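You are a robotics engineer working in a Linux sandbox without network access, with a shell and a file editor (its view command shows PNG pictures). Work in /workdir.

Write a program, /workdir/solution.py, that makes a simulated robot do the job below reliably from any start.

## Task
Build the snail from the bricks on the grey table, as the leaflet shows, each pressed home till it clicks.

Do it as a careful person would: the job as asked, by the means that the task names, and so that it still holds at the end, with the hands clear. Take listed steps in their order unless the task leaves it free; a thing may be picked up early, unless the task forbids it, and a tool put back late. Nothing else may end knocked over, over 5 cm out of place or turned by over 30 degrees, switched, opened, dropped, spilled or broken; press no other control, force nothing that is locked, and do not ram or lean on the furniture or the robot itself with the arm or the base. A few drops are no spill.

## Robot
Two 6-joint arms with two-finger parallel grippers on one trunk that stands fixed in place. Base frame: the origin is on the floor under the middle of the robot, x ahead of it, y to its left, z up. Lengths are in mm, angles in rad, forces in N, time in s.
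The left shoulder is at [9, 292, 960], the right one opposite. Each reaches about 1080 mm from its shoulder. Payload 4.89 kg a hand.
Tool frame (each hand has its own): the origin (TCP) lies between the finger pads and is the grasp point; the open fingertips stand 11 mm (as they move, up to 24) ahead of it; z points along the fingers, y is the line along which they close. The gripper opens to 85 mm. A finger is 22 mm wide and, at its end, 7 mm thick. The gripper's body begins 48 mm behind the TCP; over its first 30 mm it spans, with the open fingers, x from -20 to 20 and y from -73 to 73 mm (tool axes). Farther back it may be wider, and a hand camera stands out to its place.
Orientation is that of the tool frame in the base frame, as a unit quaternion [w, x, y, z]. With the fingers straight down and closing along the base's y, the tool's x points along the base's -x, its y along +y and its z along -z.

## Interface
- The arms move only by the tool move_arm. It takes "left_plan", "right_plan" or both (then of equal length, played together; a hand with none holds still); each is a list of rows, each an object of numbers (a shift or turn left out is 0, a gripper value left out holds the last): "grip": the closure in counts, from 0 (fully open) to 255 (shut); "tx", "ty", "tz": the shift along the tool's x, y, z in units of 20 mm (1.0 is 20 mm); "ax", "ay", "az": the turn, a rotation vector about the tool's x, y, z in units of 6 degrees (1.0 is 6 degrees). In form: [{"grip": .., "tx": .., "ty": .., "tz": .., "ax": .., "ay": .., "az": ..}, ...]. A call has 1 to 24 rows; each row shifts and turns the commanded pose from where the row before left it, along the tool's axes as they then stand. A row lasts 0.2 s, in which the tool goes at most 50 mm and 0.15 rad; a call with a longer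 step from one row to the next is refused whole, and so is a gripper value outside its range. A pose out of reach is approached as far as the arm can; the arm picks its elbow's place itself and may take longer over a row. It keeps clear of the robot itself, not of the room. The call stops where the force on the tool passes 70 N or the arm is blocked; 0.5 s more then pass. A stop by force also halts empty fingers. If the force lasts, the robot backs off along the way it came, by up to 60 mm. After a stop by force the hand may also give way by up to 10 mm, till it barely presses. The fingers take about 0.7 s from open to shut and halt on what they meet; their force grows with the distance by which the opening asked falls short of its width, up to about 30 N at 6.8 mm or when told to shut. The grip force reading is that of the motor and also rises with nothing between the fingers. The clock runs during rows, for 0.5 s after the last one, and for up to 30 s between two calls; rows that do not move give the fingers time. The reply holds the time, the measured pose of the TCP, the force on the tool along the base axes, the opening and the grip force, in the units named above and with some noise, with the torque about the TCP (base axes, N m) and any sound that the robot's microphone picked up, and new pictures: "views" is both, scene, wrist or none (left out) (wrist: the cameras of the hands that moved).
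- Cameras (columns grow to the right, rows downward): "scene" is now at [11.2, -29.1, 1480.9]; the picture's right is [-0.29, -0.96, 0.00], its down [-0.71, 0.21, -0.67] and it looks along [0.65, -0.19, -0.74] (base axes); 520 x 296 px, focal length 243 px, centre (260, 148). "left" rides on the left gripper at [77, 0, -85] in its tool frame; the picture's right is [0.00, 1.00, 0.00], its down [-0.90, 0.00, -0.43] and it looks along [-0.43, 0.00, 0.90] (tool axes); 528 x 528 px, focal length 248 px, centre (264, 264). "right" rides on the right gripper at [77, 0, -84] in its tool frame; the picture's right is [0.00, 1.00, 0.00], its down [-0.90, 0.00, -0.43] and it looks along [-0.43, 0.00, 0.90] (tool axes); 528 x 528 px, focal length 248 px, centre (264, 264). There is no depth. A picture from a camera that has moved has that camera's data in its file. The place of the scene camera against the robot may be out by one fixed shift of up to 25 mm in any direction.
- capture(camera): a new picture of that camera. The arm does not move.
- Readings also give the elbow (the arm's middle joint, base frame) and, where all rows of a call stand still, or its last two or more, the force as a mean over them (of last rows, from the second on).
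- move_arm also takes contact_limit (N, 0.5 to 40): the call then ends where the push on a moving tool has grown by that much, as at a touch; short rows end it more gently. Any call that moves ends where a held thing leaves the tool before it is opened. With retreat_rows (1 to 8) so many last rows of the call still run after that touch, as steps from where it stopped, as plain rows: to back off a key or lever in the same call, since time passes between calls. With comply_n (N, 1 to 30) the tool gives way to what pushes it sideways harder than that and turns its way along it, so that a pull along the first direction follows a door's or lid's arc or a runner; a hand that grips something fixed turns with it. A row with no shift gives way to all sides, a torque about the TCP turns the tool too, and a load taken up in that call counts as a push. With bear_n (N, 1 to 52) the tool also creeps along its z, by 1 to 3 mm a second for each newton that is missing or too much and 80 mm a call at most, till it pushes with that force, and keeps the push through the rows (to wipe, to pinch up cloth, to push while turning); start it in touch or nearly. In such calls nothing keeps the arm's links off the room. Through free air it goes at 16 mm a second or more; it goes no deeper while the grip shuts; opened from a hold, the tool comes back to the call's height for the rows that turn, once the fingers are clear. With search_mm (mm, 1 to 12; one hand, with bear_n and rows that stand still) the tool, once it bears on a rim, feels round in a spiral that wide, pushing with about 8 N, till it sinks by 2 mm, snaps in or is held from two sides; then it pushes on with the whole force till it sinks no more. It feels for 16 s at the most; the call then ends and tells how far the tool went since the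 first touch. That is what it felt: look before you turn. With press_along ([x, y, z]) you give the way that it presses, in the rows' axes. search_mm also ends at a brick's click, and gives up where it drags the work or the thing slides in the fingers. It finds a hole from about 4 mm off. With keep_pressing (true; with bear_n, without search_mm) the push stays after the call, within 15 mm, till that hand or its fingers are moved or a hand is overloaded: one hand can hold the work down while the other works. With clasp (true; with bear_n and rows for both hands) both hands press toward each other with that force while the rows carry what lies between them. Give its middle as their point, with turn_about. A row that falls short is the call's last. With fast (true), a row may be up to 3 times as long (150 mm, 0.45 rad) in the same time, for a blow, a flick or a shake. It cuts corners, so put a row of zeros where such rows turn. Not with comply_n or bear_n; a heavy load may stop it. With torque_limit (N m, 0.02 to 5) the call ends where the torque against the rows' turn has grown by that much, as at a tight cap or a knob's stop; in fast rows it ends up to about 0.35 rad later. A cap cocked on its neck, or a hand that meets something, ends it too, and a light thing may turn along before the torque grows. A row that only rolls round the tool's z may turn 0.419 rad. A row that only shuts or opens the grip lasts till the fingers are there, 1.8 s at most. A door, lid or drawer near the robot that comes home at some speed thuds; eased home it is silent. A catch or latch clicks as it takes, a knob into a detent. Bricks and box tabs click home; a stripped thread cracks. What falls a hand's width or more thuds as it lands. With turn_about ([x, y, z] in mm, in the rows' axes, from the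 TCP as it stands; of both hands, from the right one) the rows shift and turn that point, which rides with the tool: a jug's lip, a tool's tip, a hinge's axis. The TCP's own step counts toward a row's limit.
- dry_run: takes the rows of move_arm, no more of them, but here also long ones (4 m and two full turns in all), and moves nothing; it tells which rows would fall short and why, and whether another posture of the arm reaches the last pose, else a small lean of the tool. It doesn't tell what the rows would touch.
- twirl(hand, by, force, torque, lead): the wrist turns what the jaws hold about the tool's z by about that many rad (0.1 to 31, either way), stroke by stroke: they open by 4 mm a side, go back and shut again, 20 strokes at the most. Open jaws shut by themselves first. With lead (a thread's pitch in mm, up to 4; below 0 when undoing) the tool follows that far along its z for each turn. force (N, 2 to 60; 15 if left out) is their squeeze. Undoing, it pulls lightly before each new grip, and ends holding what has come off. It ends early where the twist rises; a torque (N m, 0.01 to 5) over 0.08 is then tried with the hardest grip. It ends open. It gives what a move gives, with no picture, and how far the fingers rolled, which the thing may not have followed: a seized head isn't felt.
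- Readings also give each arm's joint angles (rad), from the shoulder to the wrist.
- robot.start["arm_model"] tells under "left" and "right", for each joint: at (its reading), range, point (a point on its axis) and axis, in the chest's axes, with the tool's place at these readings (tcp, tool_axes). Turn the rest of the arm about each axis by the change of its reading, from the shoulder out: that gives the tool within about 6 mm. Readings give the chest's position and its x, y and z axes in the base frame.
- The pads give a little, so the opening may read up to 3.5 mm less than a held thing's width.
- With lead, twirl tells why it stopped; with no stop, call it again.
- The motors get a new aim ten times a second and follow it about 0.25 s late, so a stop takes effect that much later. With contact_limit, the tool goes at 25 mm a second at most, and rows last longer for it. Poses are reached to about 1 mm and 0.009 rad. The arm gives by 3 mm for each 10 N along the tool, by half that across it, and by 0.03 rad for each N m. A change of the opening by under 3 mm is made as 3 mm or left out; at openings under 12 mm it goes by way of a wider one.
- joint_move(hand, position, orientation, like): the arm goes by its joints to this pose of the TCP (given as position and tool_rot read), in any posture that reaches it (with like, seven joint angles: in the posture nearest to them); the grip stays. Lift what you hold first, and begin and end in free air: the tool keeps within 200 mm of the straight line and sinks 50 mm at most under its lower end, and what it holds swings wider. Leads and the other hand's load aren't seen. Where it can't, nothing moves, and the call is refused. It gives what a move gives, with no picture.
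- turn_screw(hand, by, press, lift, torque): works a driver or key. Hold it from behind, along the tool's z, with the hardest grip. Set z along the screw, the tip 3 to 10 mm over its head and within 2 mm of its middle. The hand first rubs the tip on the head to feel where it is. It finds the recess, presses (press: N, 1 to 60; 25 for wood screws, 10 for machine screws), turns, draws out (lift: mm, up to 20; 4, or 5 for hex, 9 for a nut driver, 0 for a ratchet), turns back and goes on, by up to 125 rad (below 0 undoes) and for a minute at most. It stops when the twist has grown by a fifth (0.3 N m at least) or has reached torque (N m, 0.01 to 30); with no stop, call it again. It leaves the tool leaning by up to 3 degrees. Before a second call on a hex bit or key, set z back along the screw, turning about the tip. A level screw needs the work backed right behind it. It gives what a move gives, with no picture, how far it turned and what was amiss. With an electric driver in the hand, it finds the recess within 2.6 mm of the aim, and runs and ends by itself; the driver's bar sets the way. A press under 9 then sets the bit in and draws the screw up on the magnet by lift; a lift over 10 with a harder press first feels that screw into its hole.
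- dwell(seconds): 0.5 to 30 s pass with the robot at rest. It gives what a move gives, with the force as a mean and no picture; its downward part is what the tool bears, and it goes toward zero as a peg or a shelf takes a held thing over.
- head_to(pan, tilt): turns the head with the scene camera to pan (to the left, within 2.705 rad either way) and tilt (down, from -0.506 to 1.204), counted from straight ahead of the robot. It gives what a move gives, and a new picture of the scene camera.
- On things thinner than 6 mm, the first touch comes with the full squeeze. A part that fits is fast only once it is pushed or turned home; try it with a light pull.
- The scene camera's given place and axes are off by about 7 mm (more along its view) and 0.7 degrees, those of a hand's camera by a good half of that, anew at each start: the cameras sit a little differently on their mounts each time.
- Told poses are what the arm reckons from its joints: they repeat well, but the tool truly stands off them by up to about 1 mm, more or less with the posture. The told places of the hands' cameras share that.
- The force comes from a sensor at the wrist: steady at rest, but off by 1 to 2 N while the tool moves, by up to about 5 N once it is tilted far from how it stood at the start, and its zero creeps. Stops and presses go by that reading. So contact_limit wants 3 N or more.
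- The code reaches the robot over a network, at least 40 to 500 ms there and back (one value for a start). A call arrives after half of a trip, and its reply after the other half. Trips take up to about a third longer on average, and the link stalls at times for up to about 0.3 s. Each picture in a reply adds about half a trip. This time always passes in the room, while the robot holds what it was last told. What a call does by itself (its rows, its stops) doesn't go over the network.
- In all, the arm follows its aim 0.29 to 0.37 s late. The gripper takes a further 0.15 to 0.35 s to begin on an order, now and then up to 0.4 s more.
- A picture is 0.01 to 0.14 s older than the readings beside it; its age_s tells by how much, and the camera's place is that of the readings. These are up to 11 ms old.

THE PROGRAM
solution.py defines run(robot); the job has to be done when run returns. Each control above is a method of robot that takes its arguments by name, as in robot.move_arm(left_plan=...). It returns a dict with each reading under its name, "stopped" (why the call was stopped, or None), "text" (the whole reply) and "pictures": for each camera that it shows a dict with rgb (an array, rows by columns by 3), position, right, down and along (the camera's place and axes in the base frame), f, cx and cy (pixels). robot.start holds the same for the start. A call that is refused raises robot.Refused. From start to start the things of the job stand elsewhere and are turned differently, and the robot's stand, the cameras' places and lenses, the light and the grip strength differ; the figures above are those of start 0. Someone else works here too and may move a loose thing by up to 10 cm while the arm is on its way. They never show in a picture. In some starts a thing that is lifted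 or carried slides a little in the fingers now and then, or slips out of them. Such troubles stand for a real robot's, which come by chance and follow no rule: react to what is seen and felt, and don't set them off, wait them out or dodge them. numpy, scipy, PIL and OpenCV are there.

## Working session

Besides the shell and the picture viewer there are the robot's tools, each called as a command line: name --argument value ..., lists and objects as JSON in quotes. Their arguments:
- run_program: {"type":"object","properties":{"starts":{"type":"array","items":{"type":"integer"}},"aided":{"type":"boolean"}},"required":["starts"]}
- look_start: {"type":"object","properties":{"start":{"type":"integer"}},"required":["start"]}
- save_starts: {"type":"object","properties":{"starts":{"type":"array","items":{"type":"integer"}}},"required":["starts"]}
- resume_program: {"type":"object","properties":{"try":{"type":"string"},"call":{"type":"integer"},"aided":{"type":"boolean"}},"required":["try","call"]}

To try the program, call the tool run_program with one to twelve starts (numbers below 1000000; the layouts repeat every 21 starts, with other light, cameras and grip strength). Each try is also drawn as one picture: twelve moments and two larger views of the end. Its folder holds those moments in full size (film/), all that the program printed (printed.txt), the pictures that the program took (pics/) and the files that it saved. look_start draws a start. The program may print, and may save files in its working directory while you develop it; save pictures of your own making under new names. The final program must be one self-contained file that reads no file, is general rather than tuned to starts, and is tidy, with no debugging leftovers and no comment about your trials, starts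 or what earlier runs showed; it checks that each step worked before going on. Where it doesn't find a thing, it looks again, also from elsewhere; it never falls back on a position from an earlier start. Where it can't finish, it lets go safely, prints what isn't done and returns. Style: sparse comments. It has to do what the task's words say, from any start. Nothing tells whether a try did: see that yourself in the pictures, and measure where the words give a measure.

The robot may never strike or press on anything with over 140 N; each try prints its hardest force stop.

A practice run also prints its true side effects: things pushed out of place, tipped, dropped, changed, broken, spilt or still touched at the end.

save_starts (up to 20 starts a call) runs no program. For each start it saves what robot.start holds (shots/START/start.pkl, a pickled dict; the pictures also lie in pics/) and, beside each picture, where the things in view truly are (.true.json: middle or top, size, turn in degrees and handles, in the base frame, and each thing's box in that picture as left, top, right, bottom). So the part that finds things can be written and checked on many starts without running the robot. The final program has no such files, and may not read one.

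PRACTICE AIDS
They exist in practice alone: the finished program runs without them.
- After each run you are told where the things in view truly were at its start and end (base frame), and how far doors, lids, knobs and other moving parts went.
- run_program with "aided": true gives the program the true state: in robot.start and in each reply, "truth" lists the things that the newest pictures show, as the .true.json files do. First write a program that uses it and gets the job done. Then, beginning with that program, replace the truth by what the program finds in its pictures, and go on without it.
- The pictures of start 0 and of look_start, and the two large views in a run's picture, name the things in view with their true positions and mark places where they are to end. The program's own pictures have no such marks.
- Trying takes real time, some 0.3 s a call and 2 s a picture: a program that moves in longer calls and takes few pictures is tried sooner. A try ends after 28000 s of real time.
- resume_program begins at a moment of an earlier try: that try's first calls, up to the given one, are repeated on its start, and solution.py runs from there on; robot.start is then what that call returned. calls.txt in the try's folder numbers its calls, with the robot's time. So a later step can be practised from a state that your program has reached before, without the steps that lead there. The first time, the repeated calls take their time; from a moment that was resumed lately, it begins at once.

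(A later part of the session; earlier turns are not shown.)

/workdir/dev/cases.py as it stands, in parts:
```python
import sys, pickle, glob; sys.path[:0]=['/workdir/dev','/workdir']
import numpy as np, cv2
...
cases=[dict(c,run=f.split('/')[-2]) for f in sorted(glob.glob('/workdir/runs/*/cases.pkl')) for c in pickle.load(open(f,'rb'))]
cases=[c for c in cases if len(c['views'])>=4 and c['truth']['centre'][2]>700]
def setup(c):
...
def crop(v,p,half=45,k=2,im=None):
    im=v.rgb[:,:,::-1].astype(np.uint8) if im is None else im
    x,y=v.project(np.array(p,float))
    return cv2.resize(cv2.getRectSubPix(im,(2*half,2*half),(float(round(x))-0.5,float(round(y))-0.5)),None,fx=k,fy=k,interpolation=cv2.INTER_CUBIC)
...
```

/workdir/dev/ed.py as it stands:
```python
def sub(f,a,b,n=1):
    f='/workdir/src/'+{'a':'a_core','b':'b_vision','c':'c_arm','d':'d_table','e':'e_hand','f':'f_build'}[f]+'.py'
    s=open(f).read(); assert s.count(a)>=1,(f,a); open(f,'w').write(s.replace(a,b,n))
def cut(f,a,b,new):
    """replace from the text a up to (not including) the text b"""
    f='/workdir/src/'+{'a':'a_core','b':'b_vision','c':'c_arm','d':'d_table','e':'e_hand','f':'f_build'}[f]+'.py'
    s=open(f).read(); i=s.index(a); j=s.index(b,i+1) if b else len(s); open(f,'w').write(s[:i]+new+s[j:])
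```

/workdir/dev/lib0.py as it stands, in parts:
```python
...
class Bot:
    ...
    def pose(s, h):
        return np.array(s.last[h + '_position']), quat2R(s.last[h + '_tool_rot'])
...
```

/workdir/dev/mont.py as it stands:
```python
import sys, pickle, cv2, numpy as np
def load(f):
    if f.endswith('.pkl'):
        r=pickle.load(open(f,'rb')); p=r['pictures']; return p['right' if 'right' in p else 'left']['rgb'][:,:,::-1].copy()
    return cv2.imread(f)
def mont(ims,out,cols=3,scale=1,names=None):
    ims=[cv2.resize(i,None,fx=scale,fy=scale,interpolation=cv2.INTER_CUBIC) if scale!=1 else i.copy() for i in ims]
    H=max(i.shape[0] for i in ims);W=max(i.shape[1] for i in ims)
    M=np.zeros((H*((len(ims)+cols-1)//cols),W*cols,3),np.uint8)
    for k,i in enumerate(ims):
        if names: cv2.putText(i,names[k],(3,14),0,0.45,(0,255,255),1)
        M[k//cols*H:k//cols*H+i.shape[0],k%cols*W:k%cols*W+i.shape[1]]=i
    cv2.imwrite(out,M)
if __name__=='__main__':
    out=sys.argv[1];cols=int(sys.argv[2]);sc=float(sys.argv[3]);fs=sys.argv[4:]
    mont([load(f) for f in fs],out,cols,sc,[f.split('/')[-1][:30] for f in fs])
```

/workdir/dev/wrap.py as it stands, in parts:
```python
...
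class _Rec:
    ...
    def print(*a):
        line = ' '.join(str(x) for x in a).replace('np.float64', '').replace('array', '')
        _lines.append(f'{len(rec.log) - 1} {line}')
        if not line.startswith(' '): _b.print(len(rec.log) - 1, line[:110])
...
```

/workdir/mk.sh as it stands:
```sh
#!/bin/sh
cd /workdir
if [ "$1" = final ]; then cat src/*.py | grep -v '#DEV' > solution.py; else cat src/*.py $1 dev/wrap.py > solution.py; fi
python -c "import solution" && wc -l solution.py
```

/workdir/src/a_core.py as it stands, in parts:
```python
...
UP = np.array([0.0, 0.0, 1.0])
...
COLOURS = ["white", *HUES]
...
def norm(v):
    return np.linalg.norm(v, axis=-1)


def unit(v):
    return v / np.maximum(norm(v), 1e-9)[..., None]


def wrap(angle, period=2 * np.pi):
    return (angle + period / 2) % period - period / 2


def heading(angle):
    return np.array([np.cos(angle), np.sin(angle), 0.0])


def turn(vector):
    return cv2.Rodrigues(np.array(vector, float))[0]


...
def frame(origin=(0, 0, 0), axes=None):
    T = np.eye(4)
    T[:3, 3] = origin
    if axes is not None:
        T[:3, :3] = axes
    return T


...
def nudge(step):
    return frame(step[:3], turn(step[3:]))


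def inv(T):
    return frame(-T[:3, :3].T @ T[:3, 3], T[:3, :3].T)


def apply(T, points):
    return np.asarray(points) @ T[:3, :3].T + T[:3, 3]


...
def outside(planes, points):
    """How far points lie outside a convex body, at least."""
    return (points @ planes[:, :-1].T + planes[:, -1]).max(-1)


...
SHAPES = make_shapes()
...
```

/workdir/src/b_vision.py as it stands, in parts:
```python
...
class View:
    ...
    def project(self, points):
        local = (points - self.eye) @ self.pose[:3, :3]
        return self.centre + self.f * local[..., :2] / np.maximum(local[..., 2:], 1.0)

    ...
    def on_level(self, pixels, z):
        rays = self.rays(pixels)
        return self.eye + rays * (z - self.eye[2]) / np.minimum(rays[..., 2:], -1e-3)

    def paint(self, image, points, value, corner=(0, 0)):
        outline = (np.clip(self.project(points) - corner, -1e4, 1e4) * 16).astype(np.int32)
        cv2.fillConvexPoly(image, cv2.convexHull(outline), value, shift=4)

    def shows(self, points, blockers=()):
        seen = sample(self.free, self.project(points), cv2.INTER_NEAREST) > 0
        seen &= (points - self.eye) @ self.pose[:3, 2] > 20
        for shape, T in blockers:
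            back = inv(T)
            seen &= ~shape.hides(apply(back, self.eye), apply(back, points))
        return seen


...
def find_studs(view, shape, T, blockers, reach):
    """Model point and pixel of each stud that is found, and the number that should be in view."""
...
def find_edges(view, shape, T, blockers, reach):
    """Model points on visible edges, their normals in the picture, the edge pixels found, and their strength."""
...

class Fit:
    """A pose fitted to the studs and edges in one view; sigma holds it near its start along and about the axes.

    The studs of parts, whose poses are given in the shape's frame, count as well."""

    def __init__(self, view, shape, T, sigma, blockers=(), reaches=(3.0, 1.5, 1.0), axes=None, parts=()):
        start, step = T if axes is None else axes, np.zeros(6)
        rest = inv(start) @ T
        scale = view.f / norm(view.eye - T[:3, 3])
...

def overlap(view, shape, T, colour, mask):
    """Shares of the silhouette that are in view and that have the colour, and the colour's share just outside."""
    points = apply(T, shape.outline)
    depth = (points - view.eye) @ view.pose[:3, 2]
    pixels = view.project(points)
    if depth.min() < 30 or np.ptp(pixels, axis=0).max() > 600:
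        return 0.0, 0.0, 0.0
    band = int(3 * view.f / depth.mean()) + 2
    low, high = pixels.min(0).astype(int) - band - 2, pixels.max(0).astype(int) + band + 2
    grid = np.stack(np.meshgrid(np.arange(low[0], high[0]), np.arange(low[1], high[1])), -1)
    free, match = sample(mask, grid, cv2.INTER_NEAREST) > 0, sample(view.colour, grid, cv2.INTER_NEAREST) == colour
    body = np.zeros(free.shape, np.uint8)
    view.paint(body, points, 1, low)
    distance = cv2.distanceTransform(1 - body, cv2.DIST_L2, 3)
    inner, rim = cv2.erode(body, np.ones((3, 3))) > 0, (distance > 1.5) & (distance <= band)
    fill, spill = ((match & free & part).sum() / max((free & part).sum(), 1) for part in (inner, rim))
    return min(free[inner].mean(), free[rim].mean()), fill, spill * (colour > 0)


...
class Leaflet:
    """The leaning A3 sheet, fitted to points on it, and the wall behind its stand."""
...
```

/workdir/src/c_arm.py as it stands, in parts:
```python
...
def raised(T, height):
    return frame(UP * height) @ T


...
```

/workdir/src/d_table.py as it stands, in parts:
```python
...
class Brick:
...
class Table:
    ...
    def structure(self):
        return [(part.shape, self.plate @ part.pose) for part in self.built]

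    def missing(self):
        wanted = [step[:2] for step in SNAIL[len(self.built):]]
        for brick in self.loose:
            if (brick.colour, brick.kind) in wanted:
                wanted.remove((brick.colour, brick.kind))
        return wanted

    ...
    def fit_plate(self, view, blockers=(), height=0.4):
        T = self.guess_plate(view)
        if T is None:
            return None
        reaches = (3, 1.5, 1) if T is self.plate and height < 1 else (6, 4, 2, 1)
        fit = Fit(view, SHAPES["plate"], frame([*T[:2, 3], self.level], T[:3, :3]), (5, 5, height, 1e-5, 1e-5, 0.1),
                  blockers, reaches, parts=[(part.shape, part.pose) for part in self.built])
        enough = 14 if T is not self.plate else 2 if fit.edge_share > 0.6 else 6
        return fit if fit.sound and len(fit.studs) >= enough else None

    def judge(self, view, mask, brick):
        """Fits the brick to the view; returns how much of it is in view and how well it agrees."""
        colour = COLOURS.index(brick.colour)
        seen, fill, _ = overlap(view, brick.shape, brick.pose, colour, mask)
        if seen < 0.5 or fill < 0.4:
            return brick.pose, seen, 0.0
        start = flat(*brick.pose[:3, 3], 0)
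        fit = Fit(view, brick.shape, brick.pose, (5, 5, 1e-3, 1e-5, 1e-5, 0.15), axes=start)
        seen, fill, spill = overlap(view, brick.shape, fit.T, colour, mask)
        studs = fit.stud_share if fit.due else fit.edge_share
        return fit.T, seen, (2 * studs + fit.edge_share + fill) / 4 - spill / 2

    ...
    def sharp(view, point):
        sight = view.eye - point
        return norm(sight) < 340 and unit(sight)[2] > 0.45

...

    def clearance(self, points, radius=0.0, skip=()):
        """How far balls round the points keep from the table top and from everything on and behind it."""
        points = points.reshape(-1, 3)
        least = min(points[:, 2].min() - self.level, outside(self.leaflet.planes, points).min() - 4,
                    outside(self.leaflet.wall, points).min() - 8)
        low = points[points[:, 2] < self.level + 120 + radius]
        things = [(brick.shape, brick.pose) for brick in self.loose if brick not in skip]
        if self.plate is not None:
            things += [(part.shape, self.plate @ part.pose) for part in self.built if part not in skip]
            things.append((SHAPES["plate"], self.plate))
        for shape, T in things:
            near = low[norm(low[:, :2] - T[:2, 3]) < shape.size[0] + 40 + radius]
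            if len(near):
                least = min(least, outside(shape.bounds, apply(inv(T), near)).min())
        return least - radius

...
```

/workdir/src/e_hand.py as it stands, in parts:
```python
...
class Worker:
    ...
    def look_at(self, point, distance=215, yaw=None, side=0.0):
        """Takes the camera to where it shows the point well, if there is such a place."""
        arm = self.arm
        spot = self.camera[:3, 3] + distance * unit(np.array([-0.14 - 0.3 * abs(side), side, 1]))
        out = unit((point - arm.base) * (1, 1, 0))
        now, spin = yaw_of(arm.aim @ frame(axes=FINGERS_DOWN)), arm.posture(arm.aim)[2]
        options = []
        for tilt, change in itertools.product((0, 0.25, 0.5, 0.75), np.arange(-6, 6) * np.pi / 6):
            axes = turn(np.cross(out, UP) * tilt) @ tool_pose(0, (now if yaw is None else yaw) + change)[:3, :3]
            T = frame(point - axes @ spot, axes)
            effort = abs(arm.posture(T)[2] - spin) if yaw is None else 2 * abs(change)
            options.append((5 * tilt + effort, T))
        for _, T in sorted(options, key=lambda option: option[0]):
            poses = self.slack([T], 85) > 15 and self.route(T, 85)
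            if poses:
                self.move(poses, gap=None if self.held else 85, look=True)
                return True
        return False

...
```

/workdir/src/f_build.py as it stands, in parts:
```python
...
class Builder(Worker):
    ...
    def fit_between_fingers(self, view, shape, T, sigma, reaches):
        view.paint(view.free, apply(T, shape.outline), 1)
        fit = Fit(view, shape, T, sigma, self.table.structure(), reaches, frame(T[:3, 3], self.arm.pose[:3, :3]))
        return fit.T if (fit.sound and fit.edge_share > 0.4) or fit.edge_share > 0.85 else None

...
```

View /workdir/pics/m1.png

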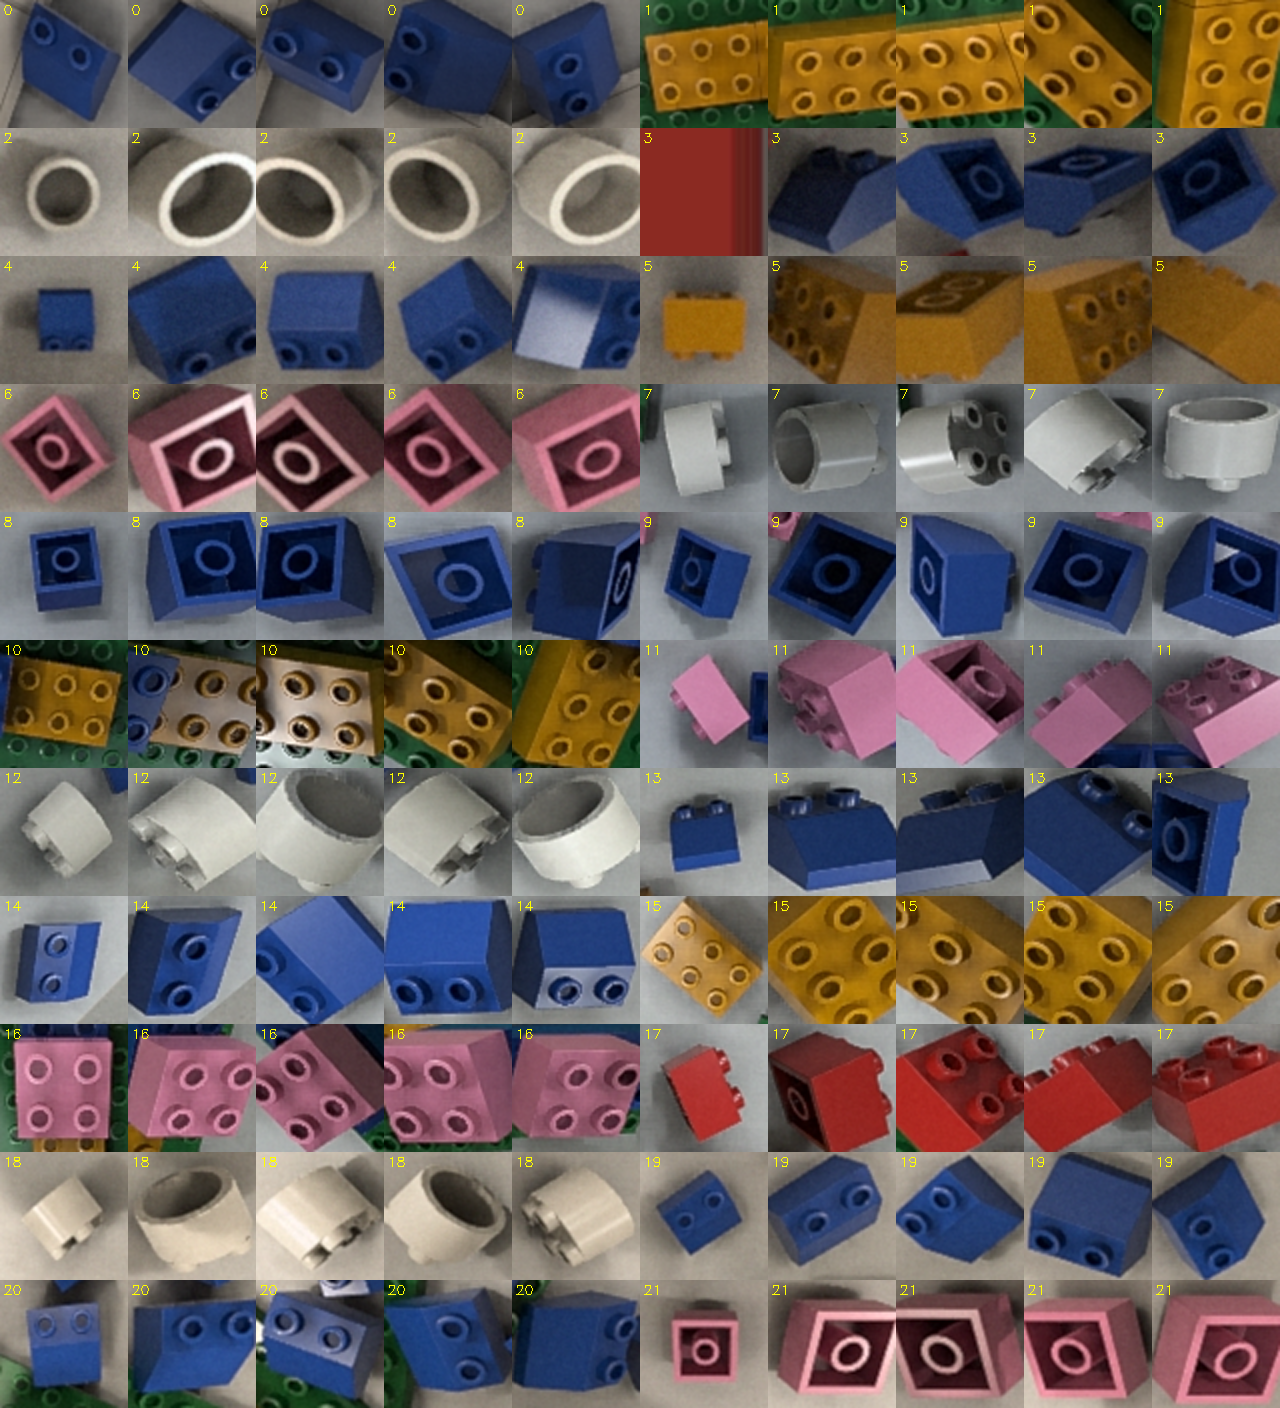

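```bash
cd /workdir && cat > /tmp/p3.py <<'EOF'
import sys; sys.path[:0]=['/workdir/dev']
from ed import *
cut('b','class Fit:','def overlap','''class Evidence:
    """The studs and edges that one view shows near a shape's pose."""

    def __init__(self, view, shape, T, blockers, parts, reach):
        self.view, self.scale = view, view.f / norm(view.eye - T[:3, 3])
        placed = [(part, T @ pose) for part, pose in parts]
        studs, centres, due = zip(*(find_studs(view, *body, [*blockers, *placed[k:]], reach + 0.3)
                                    for k, body in enumerate([(shape, T), *placed])))
        self.studs, self.centres, self.due = apply(inv(T), np.vstack(studs)), np.vstack(centres), sum(due)
        self.points, self.normals, self.pixels, self.strong = find_edges(view, shape, T, [*blockers, *placed],
                                                                         max(1.5, reach * self.scale))

    def misses(self, T):
        return (self.view.project(apply(T, self.studs)) - self.centres,
                ((self.view.project(apply(T, self.points)) - self.pixels) * self.normals).sum(1))

    def residuals(self, T):
        of_studs, of_edges = self.misses(T)
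        return np.r_[of_studs.ravel() / 0.2, of_edges[self.strong] / (3.0 if len(self.studs) > 1 else 0.7)]

    def hits(self, T):
        of_studs, of_edges = self.misses(T)
        return norm(of_studs) < max(0.8, 0.65 * self.scale), self.strong & (abs(of_edges) < max(0.8, 0.8 * self.scale))


class Fit:
    """A pose fitted to the studs and edges in the views; sigma holds it near its start along and about the axes.

    The studs of parts, whose poses are given in the shape's frame, count as well."""

    def __init__(self, views, shape, T, sigma, blockers=(), reaches=(3.0, 1.5, 1.0), axes=None, parts=()):
        start, step, prior = T if axes is None else axes, np.zeros(6), 1 / np.square(sigma)
        rest = inv(start) @ T
        for reach in reaches:
            found = [Evidence(view, shape, T, blockers, parts, reach) for view in views]
            for tolerance in (reach * 3, reach * 1.5, reach * 1.5):
                poses = [start @ nudge(step + d) @ rest for d in np.eye(7, 6, -1) * 1e-4]
                r, *others = (np.concatenate([e.residuals(pose) for e in found]) for pose in poses)
                J, w = (np.array(others) - r) * 1e4, 1 / (1 + (r / tolerance) ** 2)
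                step = step - np.linalg.solve((J * w) @ J.T + np.diag(prior), (J * w) @ r + prior * step)
            T = start @ nudge(step) @ rest
        good, on_edge = (np.concatenate(hits) for hits in zip(*(e.hits(T) for e in found)))
        self.T, self.due = T, sum(e.due for e in found)
        self.studs, self.pixels = np.vstack([e.studs for e in found])[good], np.vstack([e.centres for e in found])[good]
        self.stud_share, self.edge_share = good.sum() / max(self.due, 1), on_edge.sum() / max(len(on_edge), 1)
        self.sound = self.stud_share > 0.7 or (self.stud_share > 0.45 and self.stud_share + self.edge_share > 1.2)
        e = found[0]; self.dbg, self.ids, self.edge_count = (e.points, e.normals, e.pixels, e.strong, *e.misses(T)[::-1]), self.studs, len(e.points)  #DEV


''')
sub('b','''    def shows(self, points, blockers=()):''','''    def pixels_of(self, colour):
        """White counts where a small grey patch is brighter than what lies round it."""
        mask = (self.colour == COLOURS.index(colour)) & (self.free > 0)
        if colour == "white":
            smooth = cv2.medianBlur(self.bright, 3)
            ground = cv2.morphologyEx(cv2.morphologyEx(smooth, cv2.MORPH_CLOSE, np.ones((3, 3))), cv2.MORPH_OPEN,
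                                      np.ones((61, 61)))
            mask &= (smooth - ground > 0.12) & (smooth > cv2.medianBlur(np.uint8(smooth * 45), 91) / 45 + 0.1)
        return np.uint8(mask)

    def shows(self, points, blockers=()):''')
sub('d','fit = Fit(view, SHAPES["plate"]','fit = Fit([view], SHAPES["plate"]')
sub('d','fit = Fit(view, brick.shape','fit = Fit([view], brick.shape')
sub('f','fit = Fit(view, shape, T, sigma','fit = Fit([view], shape, T, sigma')
sub('d','''        studs = fit.stud_share if fit.due else fit.edge_share
''','''        studs = fit.stud_share if fit.due and brick.upright else fit.edge_share
''')
sub('d','''    def clearance(self''','''    def strays(self, view, colour):
        """Patches of the colour on the table that no known brick accounts for: their places and outlines."""
        known = np.zeros_like(view.free)
        for brick, T in [(b, b.pose) for b in self.loose] + [(part, self.plate @ part.pose) for part in self.built]:
            if colour in (brick.colour, "white") and (T[:3, 3] - view.eye) @ view.pose[:3, 2] > 60:
                view.paint(known, apply(T, brick.shape.outline), 1)
        mask = cv2.morphologyEx(view.pixels_of(colour) * (1 - cv2.dilate(known, np.ones((3, 3)))), cv2.MORPH_OPEN,
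                                np.ones((2, 2)))
        count, labels = cv2.connectedComponents(cv2.dilate(mask, np.ones((5, 5))))
        found = []
        for k in np.nonzero(np.bincount((labels * mask).ravel(), minlength=count)[1:] > 40)[0] + 1:
            outline = cv2.convexHull(cv2.findNonZero(np.uint8(labels * mask == k)))[:, 0]
            (x, y), sides, _ = cv2.minAreaRect(outline)
            place = view.on_level((x, y), self.level + 12)
            narrow, wide = np.sort(sides) * ((place - view.eye) @ view.pose[:3, 2]) / view.f
            behind = apply(inv(self.leaflet.foot), place)[1]
            if narrow > 12 and 20 < wide < 130 and -330 < behind < Leaflet.DEPTH and self.sharp(view, place):
                found.append((place, outline))
        return found

    def guess_poses(self, views, colour, shape, place):
        """Poses in any attitude, those whose outlines best match the stray patches in the views first."""
        patches = []
        for view in views:
            near = [(norm(view.project(p) - view.project(place)), outline) for p, outline in self.strays(view, colour)]
            if near and min(near, key=lambda entry: entry[0])[0] < 70:
                patches.append((view, min(near, key=lambda entry: entry[0])[1]))
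        if len(patches) < 2:
            return []
        ring = np.array([heading(a)[:2] for a in np.arange(16) * np.pi / 8])
        tilts = [turn(heading(a) * tilt) for tilt in np.arange(7) * np.pi / 6
                 for a in np.linspace(0, 2 * np.pi, max(round(14 * np.sin(tilt)), 1), endpoint=False)]
        axes = np.array([tilt @ turn(UP * a) for tilt in tilts for a in np.arange(0, shape.symmetry - 0.1, np.pi / 8)])
        points = place + (shape.outline - shape.middle) @ axes.transpose(0, 2, 1)
        shifts = np.zeros((len(axes), 3))
        for _ in range(3):
            misses = np.hstack([(outline @ ring.T).max(0) - (view.project(points + shifts[:, None]) @ ring.T).max(1)
                                for view, outline in patches])
            at = place + shifts.mean(0)
            rates = np.vstack([ring @ (view.project(at + np.eye(3)) - view.project(at)).T for view, _ in patches])
            shifts += misses @ np.linalg.pinv(rates).T
        order = np.argsort(np.log1p((misses / 2) ** 2).sum(1))
        return [frame(place + shifts[k] - axes[k] @ shape.middle, axes[k]) for k in order]

    def identify(self, views, colour, place):
        """The missing brick of the colour that lies near the place, in whatever attitude, and how well it agrees."""
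        blockers, results = [*self.structure(), *((b.shape, b.pose) for b in self.loose)], [(0.0, None)]
        for kind in {kind for c, kind in self.missing() if c == colour}:
            shape = SHAPES[kind]
            for T in self.guess_poses(views, colour, shape, place)[:40 if colour == "white" else 12]:
                gap = apply(T, shape.outline)[:, 2].min() - self.level
                on_plate = outside(SHAPES["plate"].planes, apply(inv(self.plate), [*T[:2, 3], self.level + 3])) < 25
                T = raised(T, -gap) if gap < 0 or (gap < 14 and not on_plate) else T
                fit = Fit(views, shape, T, (6, 6, 4, 0.3, 0.3, 0.3), blockers, (7, 5, 3, 2, 1),
                          frame(apply(T, shape.middle)))
                sunk = self.level - apply(fit.T, shape.outline)[:, 2].min()
                agreement = fit.edge_share + (len(fit.studs) - fit.due / 2) / (2 * fit.due + 6) - max(sunk - 2, 0) / 10
                results.append((agreement, Brick(colour, kind, fit.T)))
        self.dbg = results  #DEV
        return max(results, key=lambda result: result[0])

    def clearance(self''')
EOF
python /tmp/p3.py; ./mk.sh; cat > dev/idt.py <<'EOF'
from cases import *
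import time
ims=[];names=[]; rng=np.random.default_rng(0)
sel=[int(a) for a in sys.argv[1:]] or range(len(cases))
for i in sel:
    c=cases[i]; t,views=setup(c); tr=np.array(c['truth']['centre'])
    if i in (1,10): t.built=[s for s in t.built if s.kind!='2x3']
    t.loose=[b for b in t.loose if S.norm(b.middle-tr)>20]
    t.missing=lambda:[(c['colour'],c['kind'])]
    st=t.strays(views[0],c['colour']); near=[p for p,o in st if S.norm(p-tr)<40]
    t0=time.time(); a,b=t.identify(views[1:],c['colour'],near[0] if near else np.r_[tr[:2]+5,t.level+12])
    s=f"{i} {c['colour']} {c['kind']} strays {len(st)} {len(near)} agree {a:.2f} t {time.time()-t0:.1f}"
    if b:
        tilt=np.degrees(np.arccos(b.pose[2,2])); rivals=[x for x,o in t.dbg if o and (o.pose[:3,2]@b.pose[:3,2]<0.9 or S.norm(o.middle-b.middle)>5)]
        s+=f" err {b.middle-tr} tilt {tilt:.0f}/{c['truth']['tilt']} rival {max(rivals,default=0):.2f} n {len(t.dbg)-1-len(rivals)} first {[k for k,(x,o) in enumerate(t.dbg) if x>a-0.05][0]}"
    print(s)
    for v in views:
        im=v.rgb[:,:,::-1].astype(np.uint8).copy()
        for p,o in t.strays(v,c['colour']): cv2.polylines(im,[o],True,(0,255,0))
        if b:
            for p in v.project(S.apply(b.pose,b.shape.edge[v.shows(S.apply(b.pose,b.shape.edge),[(b.shape,b.pose)])])): cv2.circle(im,tuple(p.round().astype(int).tolist()),0,(255,0,255))
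            for p in v.project(S.apply(b.pose,b.shape.studs)): cv2.circle(im,tuple(p.round().astype(int).tolist()),1,(0,255,255))
        ims.append(crop(v,tr,48,1.33 if len(sel)>8 else 2.6,im)); names.append(str(i))
mont(ims,'/workdir/pics/m1.png',10 if len(sel)>8 else 5,1,names)
EOF
cd dev && python idt.py
```

```text
1496 solution.py
0 blue slope strays 1 1 agree 1.05 t 1.0 err [ 0.07  0.4  -0.22] tilt 1/0 rival 0.13 n 3 first 1
1 yellow 2x3 strays 2 1 agree 1.07 t 1.0 err [0.38 0.61 0.07] tilt 0/0 rival 0.91 n 2 first 1
2 white round strays 3 0 agree 0.39 t 2.7 err [0.52 1.1  6.17] tilt 125/180 rival 0.38 n 5 first 1
3 blue slope strays 0 0 agree 0.72 t 1.0 err [-0.61  0.88 -0.67] tilt 87/90 rival 0.40 n 3 first 6
4 blue slope strays 2 1 agree 1.07 t 0.9 err [-0.06  1.05 -0.62] tilt 1/0 rival 0.58 n 3 first 1
5 yellow 2x3 strays 1 1 agree 1.08 t 1.0 err [-0.45  0.65 -0.72] tilt 89/90 rival 0.74 n 5 first 1
6 pink 2x2 strays 1 1 agree 0.74 t 1.0 err [-0.84  0.51 -0.51] tilt 174/180 rival 0.71 n 2 first 1
7 white round strays 3 1 agree 0.44 t 2.7 err [-0.88  3.55  3.67] tilt 160/90 rival 0.42 n 3 first 20
8 blue slope strays 1 1 agree 0.96 t 0.9 err [-0.41  1.7  -0.31] tilt 139/140 rival 0.42 n 4 first 7
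9 blue slope strays 2 1 agree 0.94 t 0.9 err [-1.05  1.86 -0.36] tilt 139/140 rival 0.27 n 5 first 1
10 yellow 2x3 strays 2 1 agree 1.14 t 1.1 err [-0.12  2.08 -0.9 ] tilt 0/0 rival 0.92 n 3 first 9
11 pink 2x2 strays 1 1 agree 1.08 t 0.7 err [-0.83  1.87 -0.99] tilt 89/90 rival 0.78 n 5 first 1
12 white round strays 2 1 agree 0.81 t 2.7 err [-0.28 -0.02 -0.18] tilt 90/90 rival 0.56 n 6 first 21
13 blue slope strays 1 1 agree 0.94 t 0.9 err [-0.18 -0.24 -0.31] tilt 91/90 rival 0.52 n 3 first 1
14 blue slope strays 1 1 agree 1.01 t 0.9 err [-0.12 -0.36 -0.32] tilt 1/0 rival 0.59 n 1 first 1
15 yellow 2x3 strays 1 1 agree 0.85 t 1.0 err [-0.24 -0.52 -0.51] tilt 0/0 rival 0.66 n 1 first 1
16 pink 2x2 strays 1 0 agree 0.83 t 0.9 err [-0.23 -0.46 -4.84] tilt 179/0 rival 0.82 n 3 first 1
17 red 2x2 strays 1 1 agree 1.13 t 0.8 err [ 0.04  0.53 -0.67] tilt 90/90 rival 0.80 n 5 first 1
18 white round strays 6 1 agree 0.44 t 2.5 err [ 2.23 -1.43  0.35] tilt 124/90 rival 0.40 n 4 first 11
19 blue slope strays 1 1 agree 1.13 t 0.9 err [ 1.23 -0.07 -0.69] tilt 0/0 rival 0.52 n 1 first 1
20 blue slope strays 1 1 agree 1.02 t 1.0 err [ 0.76 -0.46  0.66] tilt 16/16 rival 0.60 n 5 first 1
21 pink 2x2 strays 1 1 agree 0.81 t 1.0 err [ 0.35 -0.32 -0.55] tilt 172/180 rival 0.75 n 1 first 1
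```

View /workdir/pics/m1.png

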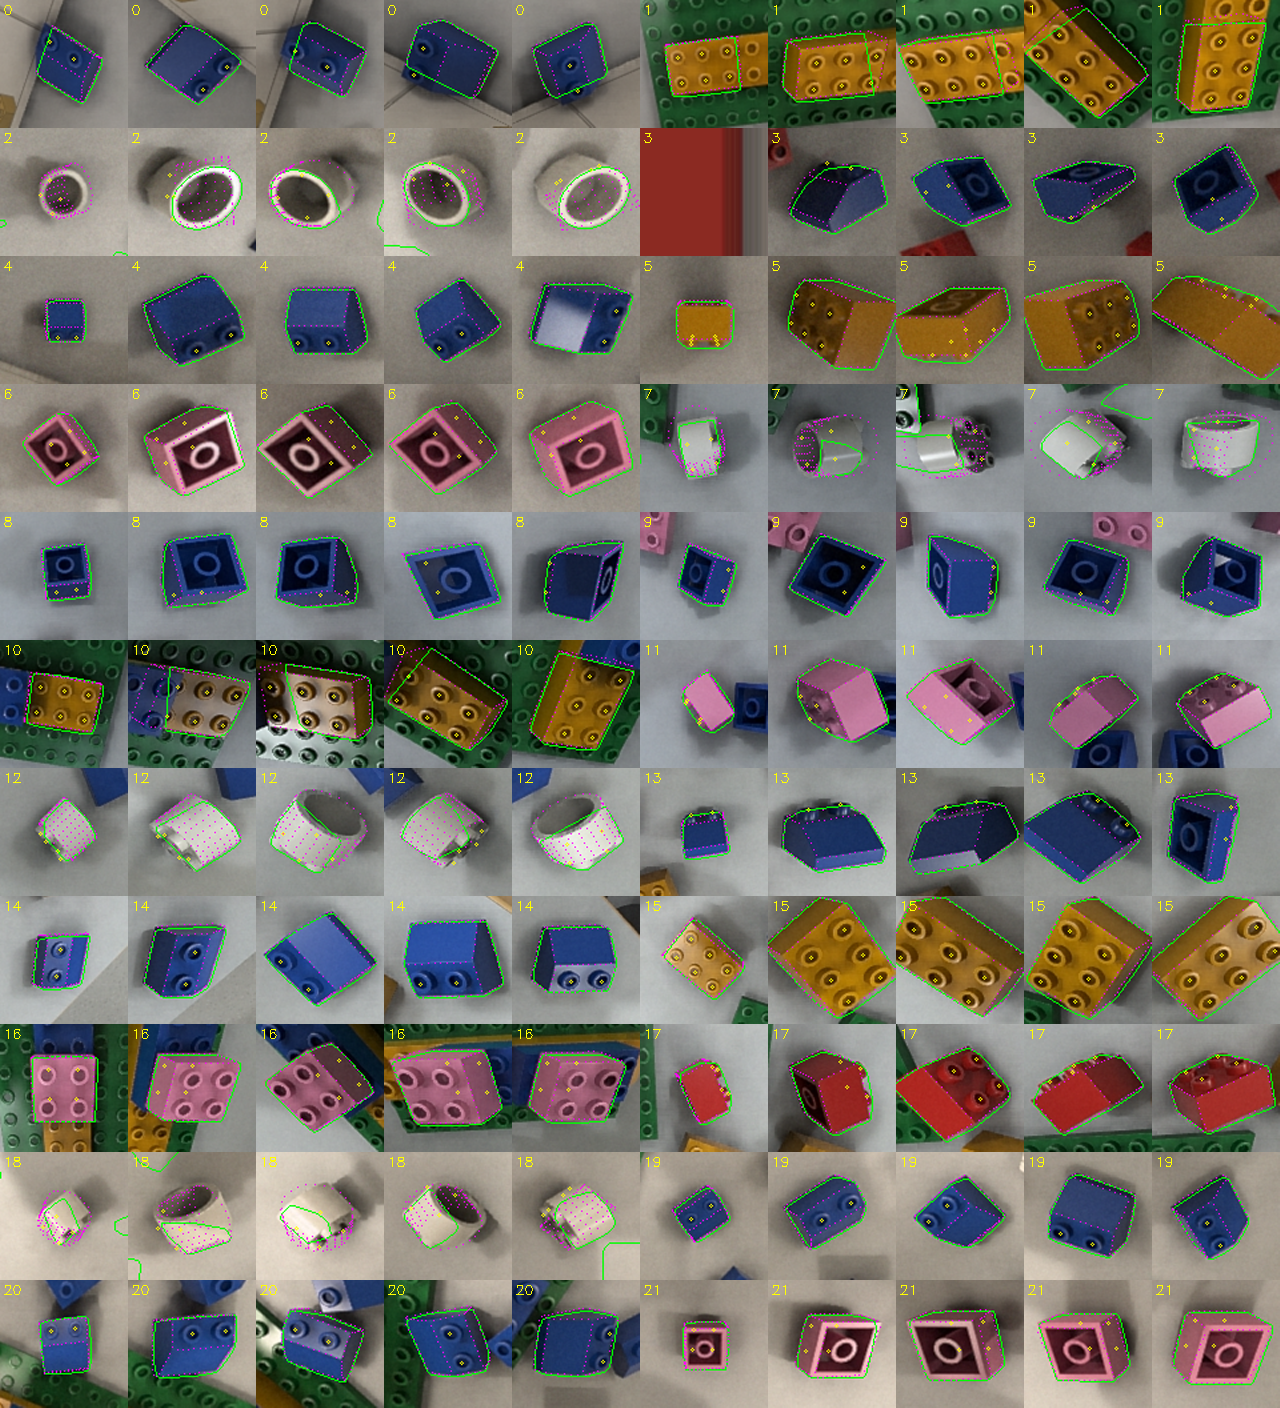

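```bash
cd /workdir && cat > /tmp/p4.py <<'EOF'
import sys; sys.path[:0]=['/workdir/dev']
from ed import *
sub('d','''            for T in self.guess_poses(views, colour, shape, place)[:40 if colour == "white" else 12]:
''','''            poses = self.guess_poses(views, colour, shape, place)
            resting = [T for T in poses[14:] if colour == "white" and abs(wrap(T[2, 2], 1)) < 0.05]
            for T in poses[:14] + resting:
''')
sub('d','''                results.append((agreement, Brick(colour, kind, fit.T)))
''','''                results.append((agreement, Brick(colour, kind, fit.T)))
                results[-1][1].dbg = (round(T[2, 2], 2), round(fit.T[2, 2], 2), round(fit.edge_share, 2), len(fit.studs), fit.due, round(sunk, 1))  #DEV
''')
EOF
python /tmp/p4.py; ./mk.sh; cd dev; cat >> idt.py <<'EOF'
if len(sel)==1:
    for x,o in sorted(t.dbg[1:],key=lambda r:-r[0])[:14]: print(round(x,2),[float(a) for a in o.dbg],o.middle-tr)
EOF
for i in 16 2 7 18 12; do python idt.py $i; done
```

```text
1499 solution.py
16 pink 2x2 strays 1 0 agree 0.86 t 1.2 err [-0.52 -0.31 -0.23] tilt 0/0 rival 0.83 n 5 first 2
0.86 [0.87, 1.0, 0.75, 12.0, 16.0, -49.0] [-0.52 -0.31 -0.23]
0.83 [-1.0, -1.0, 0.83, 0.0, 0.0, -44.2] [-0.23 -0.46 -4.84]
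0.82 [0.87, 1.0, 0.76, 10.0, 16.0, -48.8] [-0.4  -0.47 -0.42]
0.81 [1.0, 1.0, 0.81, 8.0, 16.0, -48.6] [-0.28 -0.48 -0.61]
0.79 [0.87, 1.0, 0.79, 8.0, 16.0, -48.7] [-0.32 -0.45 -0.53]
0.54 [-0.87, -0.97, 0.54, 0.0, 0.0, -42.5] [-1.07  0.04 -4.07]
0.42 [-0.87, -0.9, 0.42, 0.0, 0.0, -42.1] [-0.95  0.32 -2.88]
0.41 [0.0, -0.16, 0.51, 0.0, 2.0, -39.1] [-0.2   1.83 -4.49]
0.4 [-0.87, -0.92, 0.4, 0.0, 0.0, -39.5] [-0.91  0.42 -4.9 ]
0.33 [0.87, 0.97, 0.49, 2.0, 16.0, -46.6] [-1.12 -0.31  0.66]
0.21 [0.0, 0.1, 0.35, 0.0, 4.0, -39.7] [ 3.2   2.9  -3.01]
0.21 [0.87, 0.88, 0.34, 3.0, 16.0, -41.2] [-2.12 -1.28  0.87]
0.16 [0.87, 0.9, 0.32, 2.0, 16.0, -48.0] [-4.08  2.09  4.66]
0.12 [0.87, 0.83, 0.33, 0.0, 16.0, -41.0] [0.22 1.65 0.83]
2 white round strays 3 0 agree 0.66 t 5.3 err [-0.46  1.4  -1.27] tilt 179/180 rival 0.53 n 4 first 68
0.66 [-1.0, -1.0, 0.66, 0.0, 0.0, 1.2] [-0.46  1.4  -1.27]
0.63 [-1.0, -1.0, 0.63, 0.0, 0.0, 1.3] [-0.55  1.47 -1.32]
0.53 [-1.0, -1.0, 0.54, 0.0, 0.0, 2.1] [-0.4   1.31 -2.05]
0.53 [1.0, 1.0, 0.66, 3.0, 16.0, -2.4] [-1.14  1.07  2.15]
0.52 [1.0, 1.0, 0.68, 2.0, 16.0, -2.4] [-1.1   1.11  2.18]
0.44 [-1.0, -1.0, 0.5, 0.0, 0.0, 2.6] [-0.32  1.42 -2.39]
0.39 [-0.5, -0.57, 0.39, 0.0, 0.0, 0.2] [0.52 1.1  6.17]
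0.35 [-0.5, -0.56, 0.41, 0.0, 0.0, 2.5] [-0.3   1.21  4.66]
0.32 [1.0, 0.99, 0.53, 0.0, 16.0, 2.0] [-0.18  0.86 -0.61]
0.31 [1.0, 0.99, 0.53, 3.0, 16.0, 2.9] [-0.86  0.68 -1.31]
0.21 [0.0, -0.02, 0.35, 1.0, 8.0, 1.5] [-1.42  3.02  2.47]
0.18 [0.5, 0.61, 0.31, 1.0, 8.0, 1.7] [-4.09  0.73  5.97]
0.17 [-0.5, -0.59, 0.45, 0.0, 0.0, 4.7] [0.41 2.56 3.12]
0.16 [-0.5, -0.46, 0.36, 0.0, 0.0, 4.1] [-0.35  1.07  2.88]
7 white round strays 3 1 agree 0.80 t 5.2 err [-3.69  3.94 -1.58] tilt 91/90 rival 0.62 n 12 first 55
0.8 [0.0, -0.02, 0.87, 1.0, 4.0, 0.4] [-3.69  3.94 -1.58]
0.8 [0.0, -0.02, 0.87, 1.0, 4.0, 0.4] [-3.72  3.94 -1.59]
0.79 [0.0, -0.02, 0.86, 1.0, 4.0, 0.4] [-3.72  3.94 -1.58]
0.72 [0.0, -0.01, 0.86, 0.0, 4.0, 0.3] [-3.77  3.83 -1.55]
0.63 [0.0, 0.01, 0.7, 1.0, 4.0, 0.3] [-3.51  4.17 -1.29]
0.62 [0.0, 0.05, 0.7, 1.0, 4.0, 0.3] [-0.96  1.45 -0.94]
0.53 [0.0, 0.07, 0.67, 0.0, 4.0, 0.3] [-0.97  1.46 -0.81]
0.53 [0.0, 0.03, 0.71, 0.0, 8.0, 0.6] [-3.77  4.09 -1.47]
0.5 [0.0, -0.01, 0.63, 1.0, 8.0, 0.5] [-3.79  3.17 -1.7 ]
0.49 [0.0, -0.0, 0.63, 1.0, 8.0, 0.4] [-3.78  3.38 -1.69]
0.42 [0.0, -0.03, 0.49, 1.0, 4.0, 0.5] [-3.18  4.4  -1.51]
0.4 [0.0, -0.02, 0.58, 0.0, 8.0, 0.7] [-3.91  3.48 -1.78]
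0.4 [0.0, 0.09, 0.53, 1.0, 8.0, -1.4] [-0.78  3.17  1.19]
0.38 [-1.0, -0.99, 0.38, 0.0, 0.0, -8.8] [-1.19  3.23  4.61]
18 white round strays 6 1 agree 0.87 t 5.1 err [ 1.11  0.2  -0.46] tilt 89/90 rival 0.56 n 10 first 34
0.87 [0.0, 0.02, 0.87, 0.0, 0.0, 0.5] [ 1.11  0.2  -0.46]
0.85 [0.0, 0.02, 0.85, 0.0, 0.0, 0.5] [ 1.12  0.21 -0.48]
0.82 [0.0, 0.02, 0.82, 0.0, 0.0, 0.5] [ 1.12  0.23 -0.48]
0.75 [0.0, 0.06, 0.75, 0.0, 0.0, 0.8] [ 1.54  0.38 -0.29]
0.71 [0.0, 0.07, 0.71, 2.0, 4.0, 1.0] [ 2.06  0.48 -0.37]
0.67 [0.0, 0.09, 0.67, 0.0, 0.0, 1.4] [ 1.86  0.55 -0.59]
0.67 [0.0, 0.1, 0.67, 0.0, 0.0, 1.7] [ 1.98  0.59 -0.71]
0.66 [0.0, 0.09, 0.66, 0.0, 0.0, 1.5] [ 1.86  0.5  -0.57]
0.56 [0.0, -0.07, 0.74, 0.0, 8.0, 1.6] [-1.63 -1.25 -0.56]
0.48 [-1.0, -0.97, 0.48, 0.0, 0.0, 2.0] [ 0.37  0.1  -3.09]
0.48 [0.0, -0.02, 0.53, 3.0, 8.0, 0.4] [-0.93 -0.57  0.11]
0.47 [0.0, -0.03, 0.66, 0.0, 8.0, 0.4] [-1.55 -1.08 -0.32]
0.47 [0.0, -0.06, 0.47, 2.0, 4.0, 2.0] [ 2.06  0.78 -1.05]
0.45 [-1.0, -0.96, 0.45, 0.0, 0.0, 1.6] [ 0.13 -0.03 -3.12]
12 white round strays 2 1 agree 0.81 t 5.2 err [-0.31  0.   -0.21] tilt 90/90 rival 0.63 n 12 first 15
0.81 [0.0, 0.0, 0.81, 0.0, 0.0, 0.1] [-0.31  0.   -0.21]
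0.81 [0.0, -0.0, 0.81, 0.0, 0.0, 0.2] [-0.34  0.03 -0.27]
0.81 [0.0, 0.01, 0.81, 0.0, 0.0, 0.1] [-0.28 -0.02 -0.18]
0.8 [0.0, 0.01, 0.8, 0.0, 0.0, 0.2] [-0.27 -0.01 -0.23]
0.63 [0.0, -0.05, 0.81, 0.0, 8.0, 0.8] [-3.32  0.53 -0.62]
0.59 [0.0, 0.03, 0.66, 1.0, 4.0, 0.3] [-0.51 -0.23 -0.2 ]
0.56 [0.0, -0.05, 0.74, 0.0, 8.0, 0.8] [-3.26  0.56 -0.62]
0.55 [0.0, -0.03, 0.74, 0.0, 8.0, 0.5] [-3.68  0.63 -0.44]
0.55 [0.0, 0.04, 0.62, 1.0, 4.0, 0.4] [-0.65 -0.27 -0.04]
0.55 [0.0, 0.06, 0.55, 2.0, 4.0, 0.9] [ 0.26 -0.26 -0.39]
0.51 [0.0, -0.05, 0.7, 0.0, 8.0, 0.7] [-2.9   0.49 -0.48]
0.51 [-1.0, -0.99, 0.51, 0.0, 0.0, 0.3] [-1.69  0.13 -2.88]
0.49 [0.0, 0.06, 0.56, 1.0, 4.0, 0.8] [ 0.19 -0.22 -0.39]
0.49 [-1.0, -0.99, 0.49, 0.0, 0.0, 0.9] [-1.3   0.41 -3.37]
```

```bash
cd /workdir && cat > /tmp/p5.py <<'EOF'
import sys; sys.path[:0]=['/workdir/dev']
from ed import *
sub('b','''        self.view, self.scale = view, view.f / norm(view.eye - T[:3, 3])
''','''        self.view, self.reach = view, reach * view.f / norm(view.eye - T[:3, 3])
''')
sub('b','''find_edges(view, shape, T, [*blockers, *placed],
                                                                         max(1.5, reach * self.scale))''','''find_edges(view, shape, T, [*blockers, *placed],
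                                                                         max(1.5, self.reach))''')
sub('b','''        return norm(of_studs) < max(0.8, 0.65 * self.scale), self.strong & (abs(of_edges) < max(0.8, 0.8 * self.scale))''',
'''        return norm(of_studs) < max(0.8, 0.65 * self.reach), self.strong & (abs(of_edges) < 0.8 * max(1, self.reach))''')
sub('d','(7, 5, 3, 2, 1),','(7, 5, 3, 2, 1.7),')
sub('e','unit(np.array([-0.14 - 0.3 * abs(side), side, 1]))','unit(np.array([-0.14, side, 1]))')
EOF
python /tmp/p5.py; ./mk.sh; cd dev; python idt.py;  python idt.py 7 2 18 12 | tail -0
```

```text
1499 solution.py
0 blue slope strays 1 1 agree 1.08 t 1.1 err [ 0.06  0.39 -0.2 ] tilt 1/0 rival 0.20 n 4 first 1
1 yellow 2x3 strays 2 1 agree 1.18 t 1.1 err [0.39 0.64 0.06] tilt 0/0 rival 0.95 n 2 first 1
2 white round strays 3 0 agree 0.84 t 5.2 err [-0.45  1.4  -1.27] tilt 179/180 rival 0.74 n 4 first 68
3 blue slope strays 0 0 agree 0.90 t 1.0 err [-0.53  0.95 -0.82] tilt 86/90 rival 0.56 n 4 first 1
4 blue slope strays 2 1 agree 1.13 t 1.0 err [-0.1   1.06 -0.59] tilt 0/0 rival 0.74 n 4 first 1
5 yellow 2x3 strays 1 1 agree 1.17 t 1.1 err [-0.43  0.65 -0.72] tilt 89/90 rival 0.78 n 5 first 1
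6 pink 2x2 strays 1 1 agree 0.89 t 1.1 err [-0.85  0.48 -0.57] tilt 174/180 rival 0.75 n 2 first 2
7 white round strays 3 1 agree 0.87 t 5.2 err [-3.71  3.93 -1.59] tilt 91/90 rival 0.77 n 12 first 55
8 blue slope strays 1 1 agree 0.99 t 1.1 err [-0.39  1.72 -0.3 ] tilt 139/140 rival 0.59 n 4 first 7
9 blue slope strays 2 1 agree 0.98 t 1.0 err [-1.05  1.85 -0.34] tilt 139/140 rival 0.42 n 6 first 1
10 yellow 2x3 strays 2 1 agree 1.21 t 1.2 err [-0.15  2.07 -0.9 ] tilt 0/0 rival 0.99 n 3 first 9
11 pink 2x2 strays 1 1 agree 1.13 t 0.8 err [-0.89  1.85 -0.95] tilt 89/90 rival 0.92 n 5 first 1
12 white round strays 2 1 agree 0.94 t 5.2 err [-0.18 -0.03 -0.31] tilt 90/90 rival 0.73 n 12 first 15
13 blue slope strays 1 1 agree 1.12 t 1.0 err [-0.25 -0.25 -0.37] tilt 91/90 rival 0.69 n 4 first 1
14 blue slope strays 1 1 agree 1.17 t 1.0 err [-0.14 -0.37 -0.33] tilt 1/0 rival 0.80 n 2 first 1
15 yellow 2x3 strays 1 1 agree 1.19 t 1.2 err [-0.23 -0.5  -0.51] tilt 0/0 rival 0.75 n 1 first 1
16 pink 2x2 strays 1 0 agree 1.12 t 1.1 err [-0.34 -0.43 -0.54] tilt 0/0 rival 0.97 n 5 first 1
17 red 2x2 strays 1 1 agree 1.17 t 1.0 err [ 0.01  0.47 -0.67] tilt 90/90 rival 0.83 n 5 first 1
18 white round strays 6 1 agree 0.91 t 5.0 err [ 1.15  0.25 -0.51] tilt 89/90 rival 0.74 n 10 first 16
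19 blue slope strays 1 1 agree 1.15 t 1.1 err [ 1.2  -0.08 -0.64] tilt 0/0 rival 0.72 n 1 first 1
20 blue slope strays 1 1 agree 1.14 t 1.1 err [ 0.79 -0.48  0.6 ] tilt 16/16 rival 0.79 n 5 first 1
21 pink 2x2 strays 1 1 agree 0.93 t 1.1 err [ 0.36 -0.31 -0.53] tilt 172/180 rival 0.77 n 2 first 1Exception ignored on flushing sys.stdout:
BrokenPipeError: [Errno 32] Broken pipe
```

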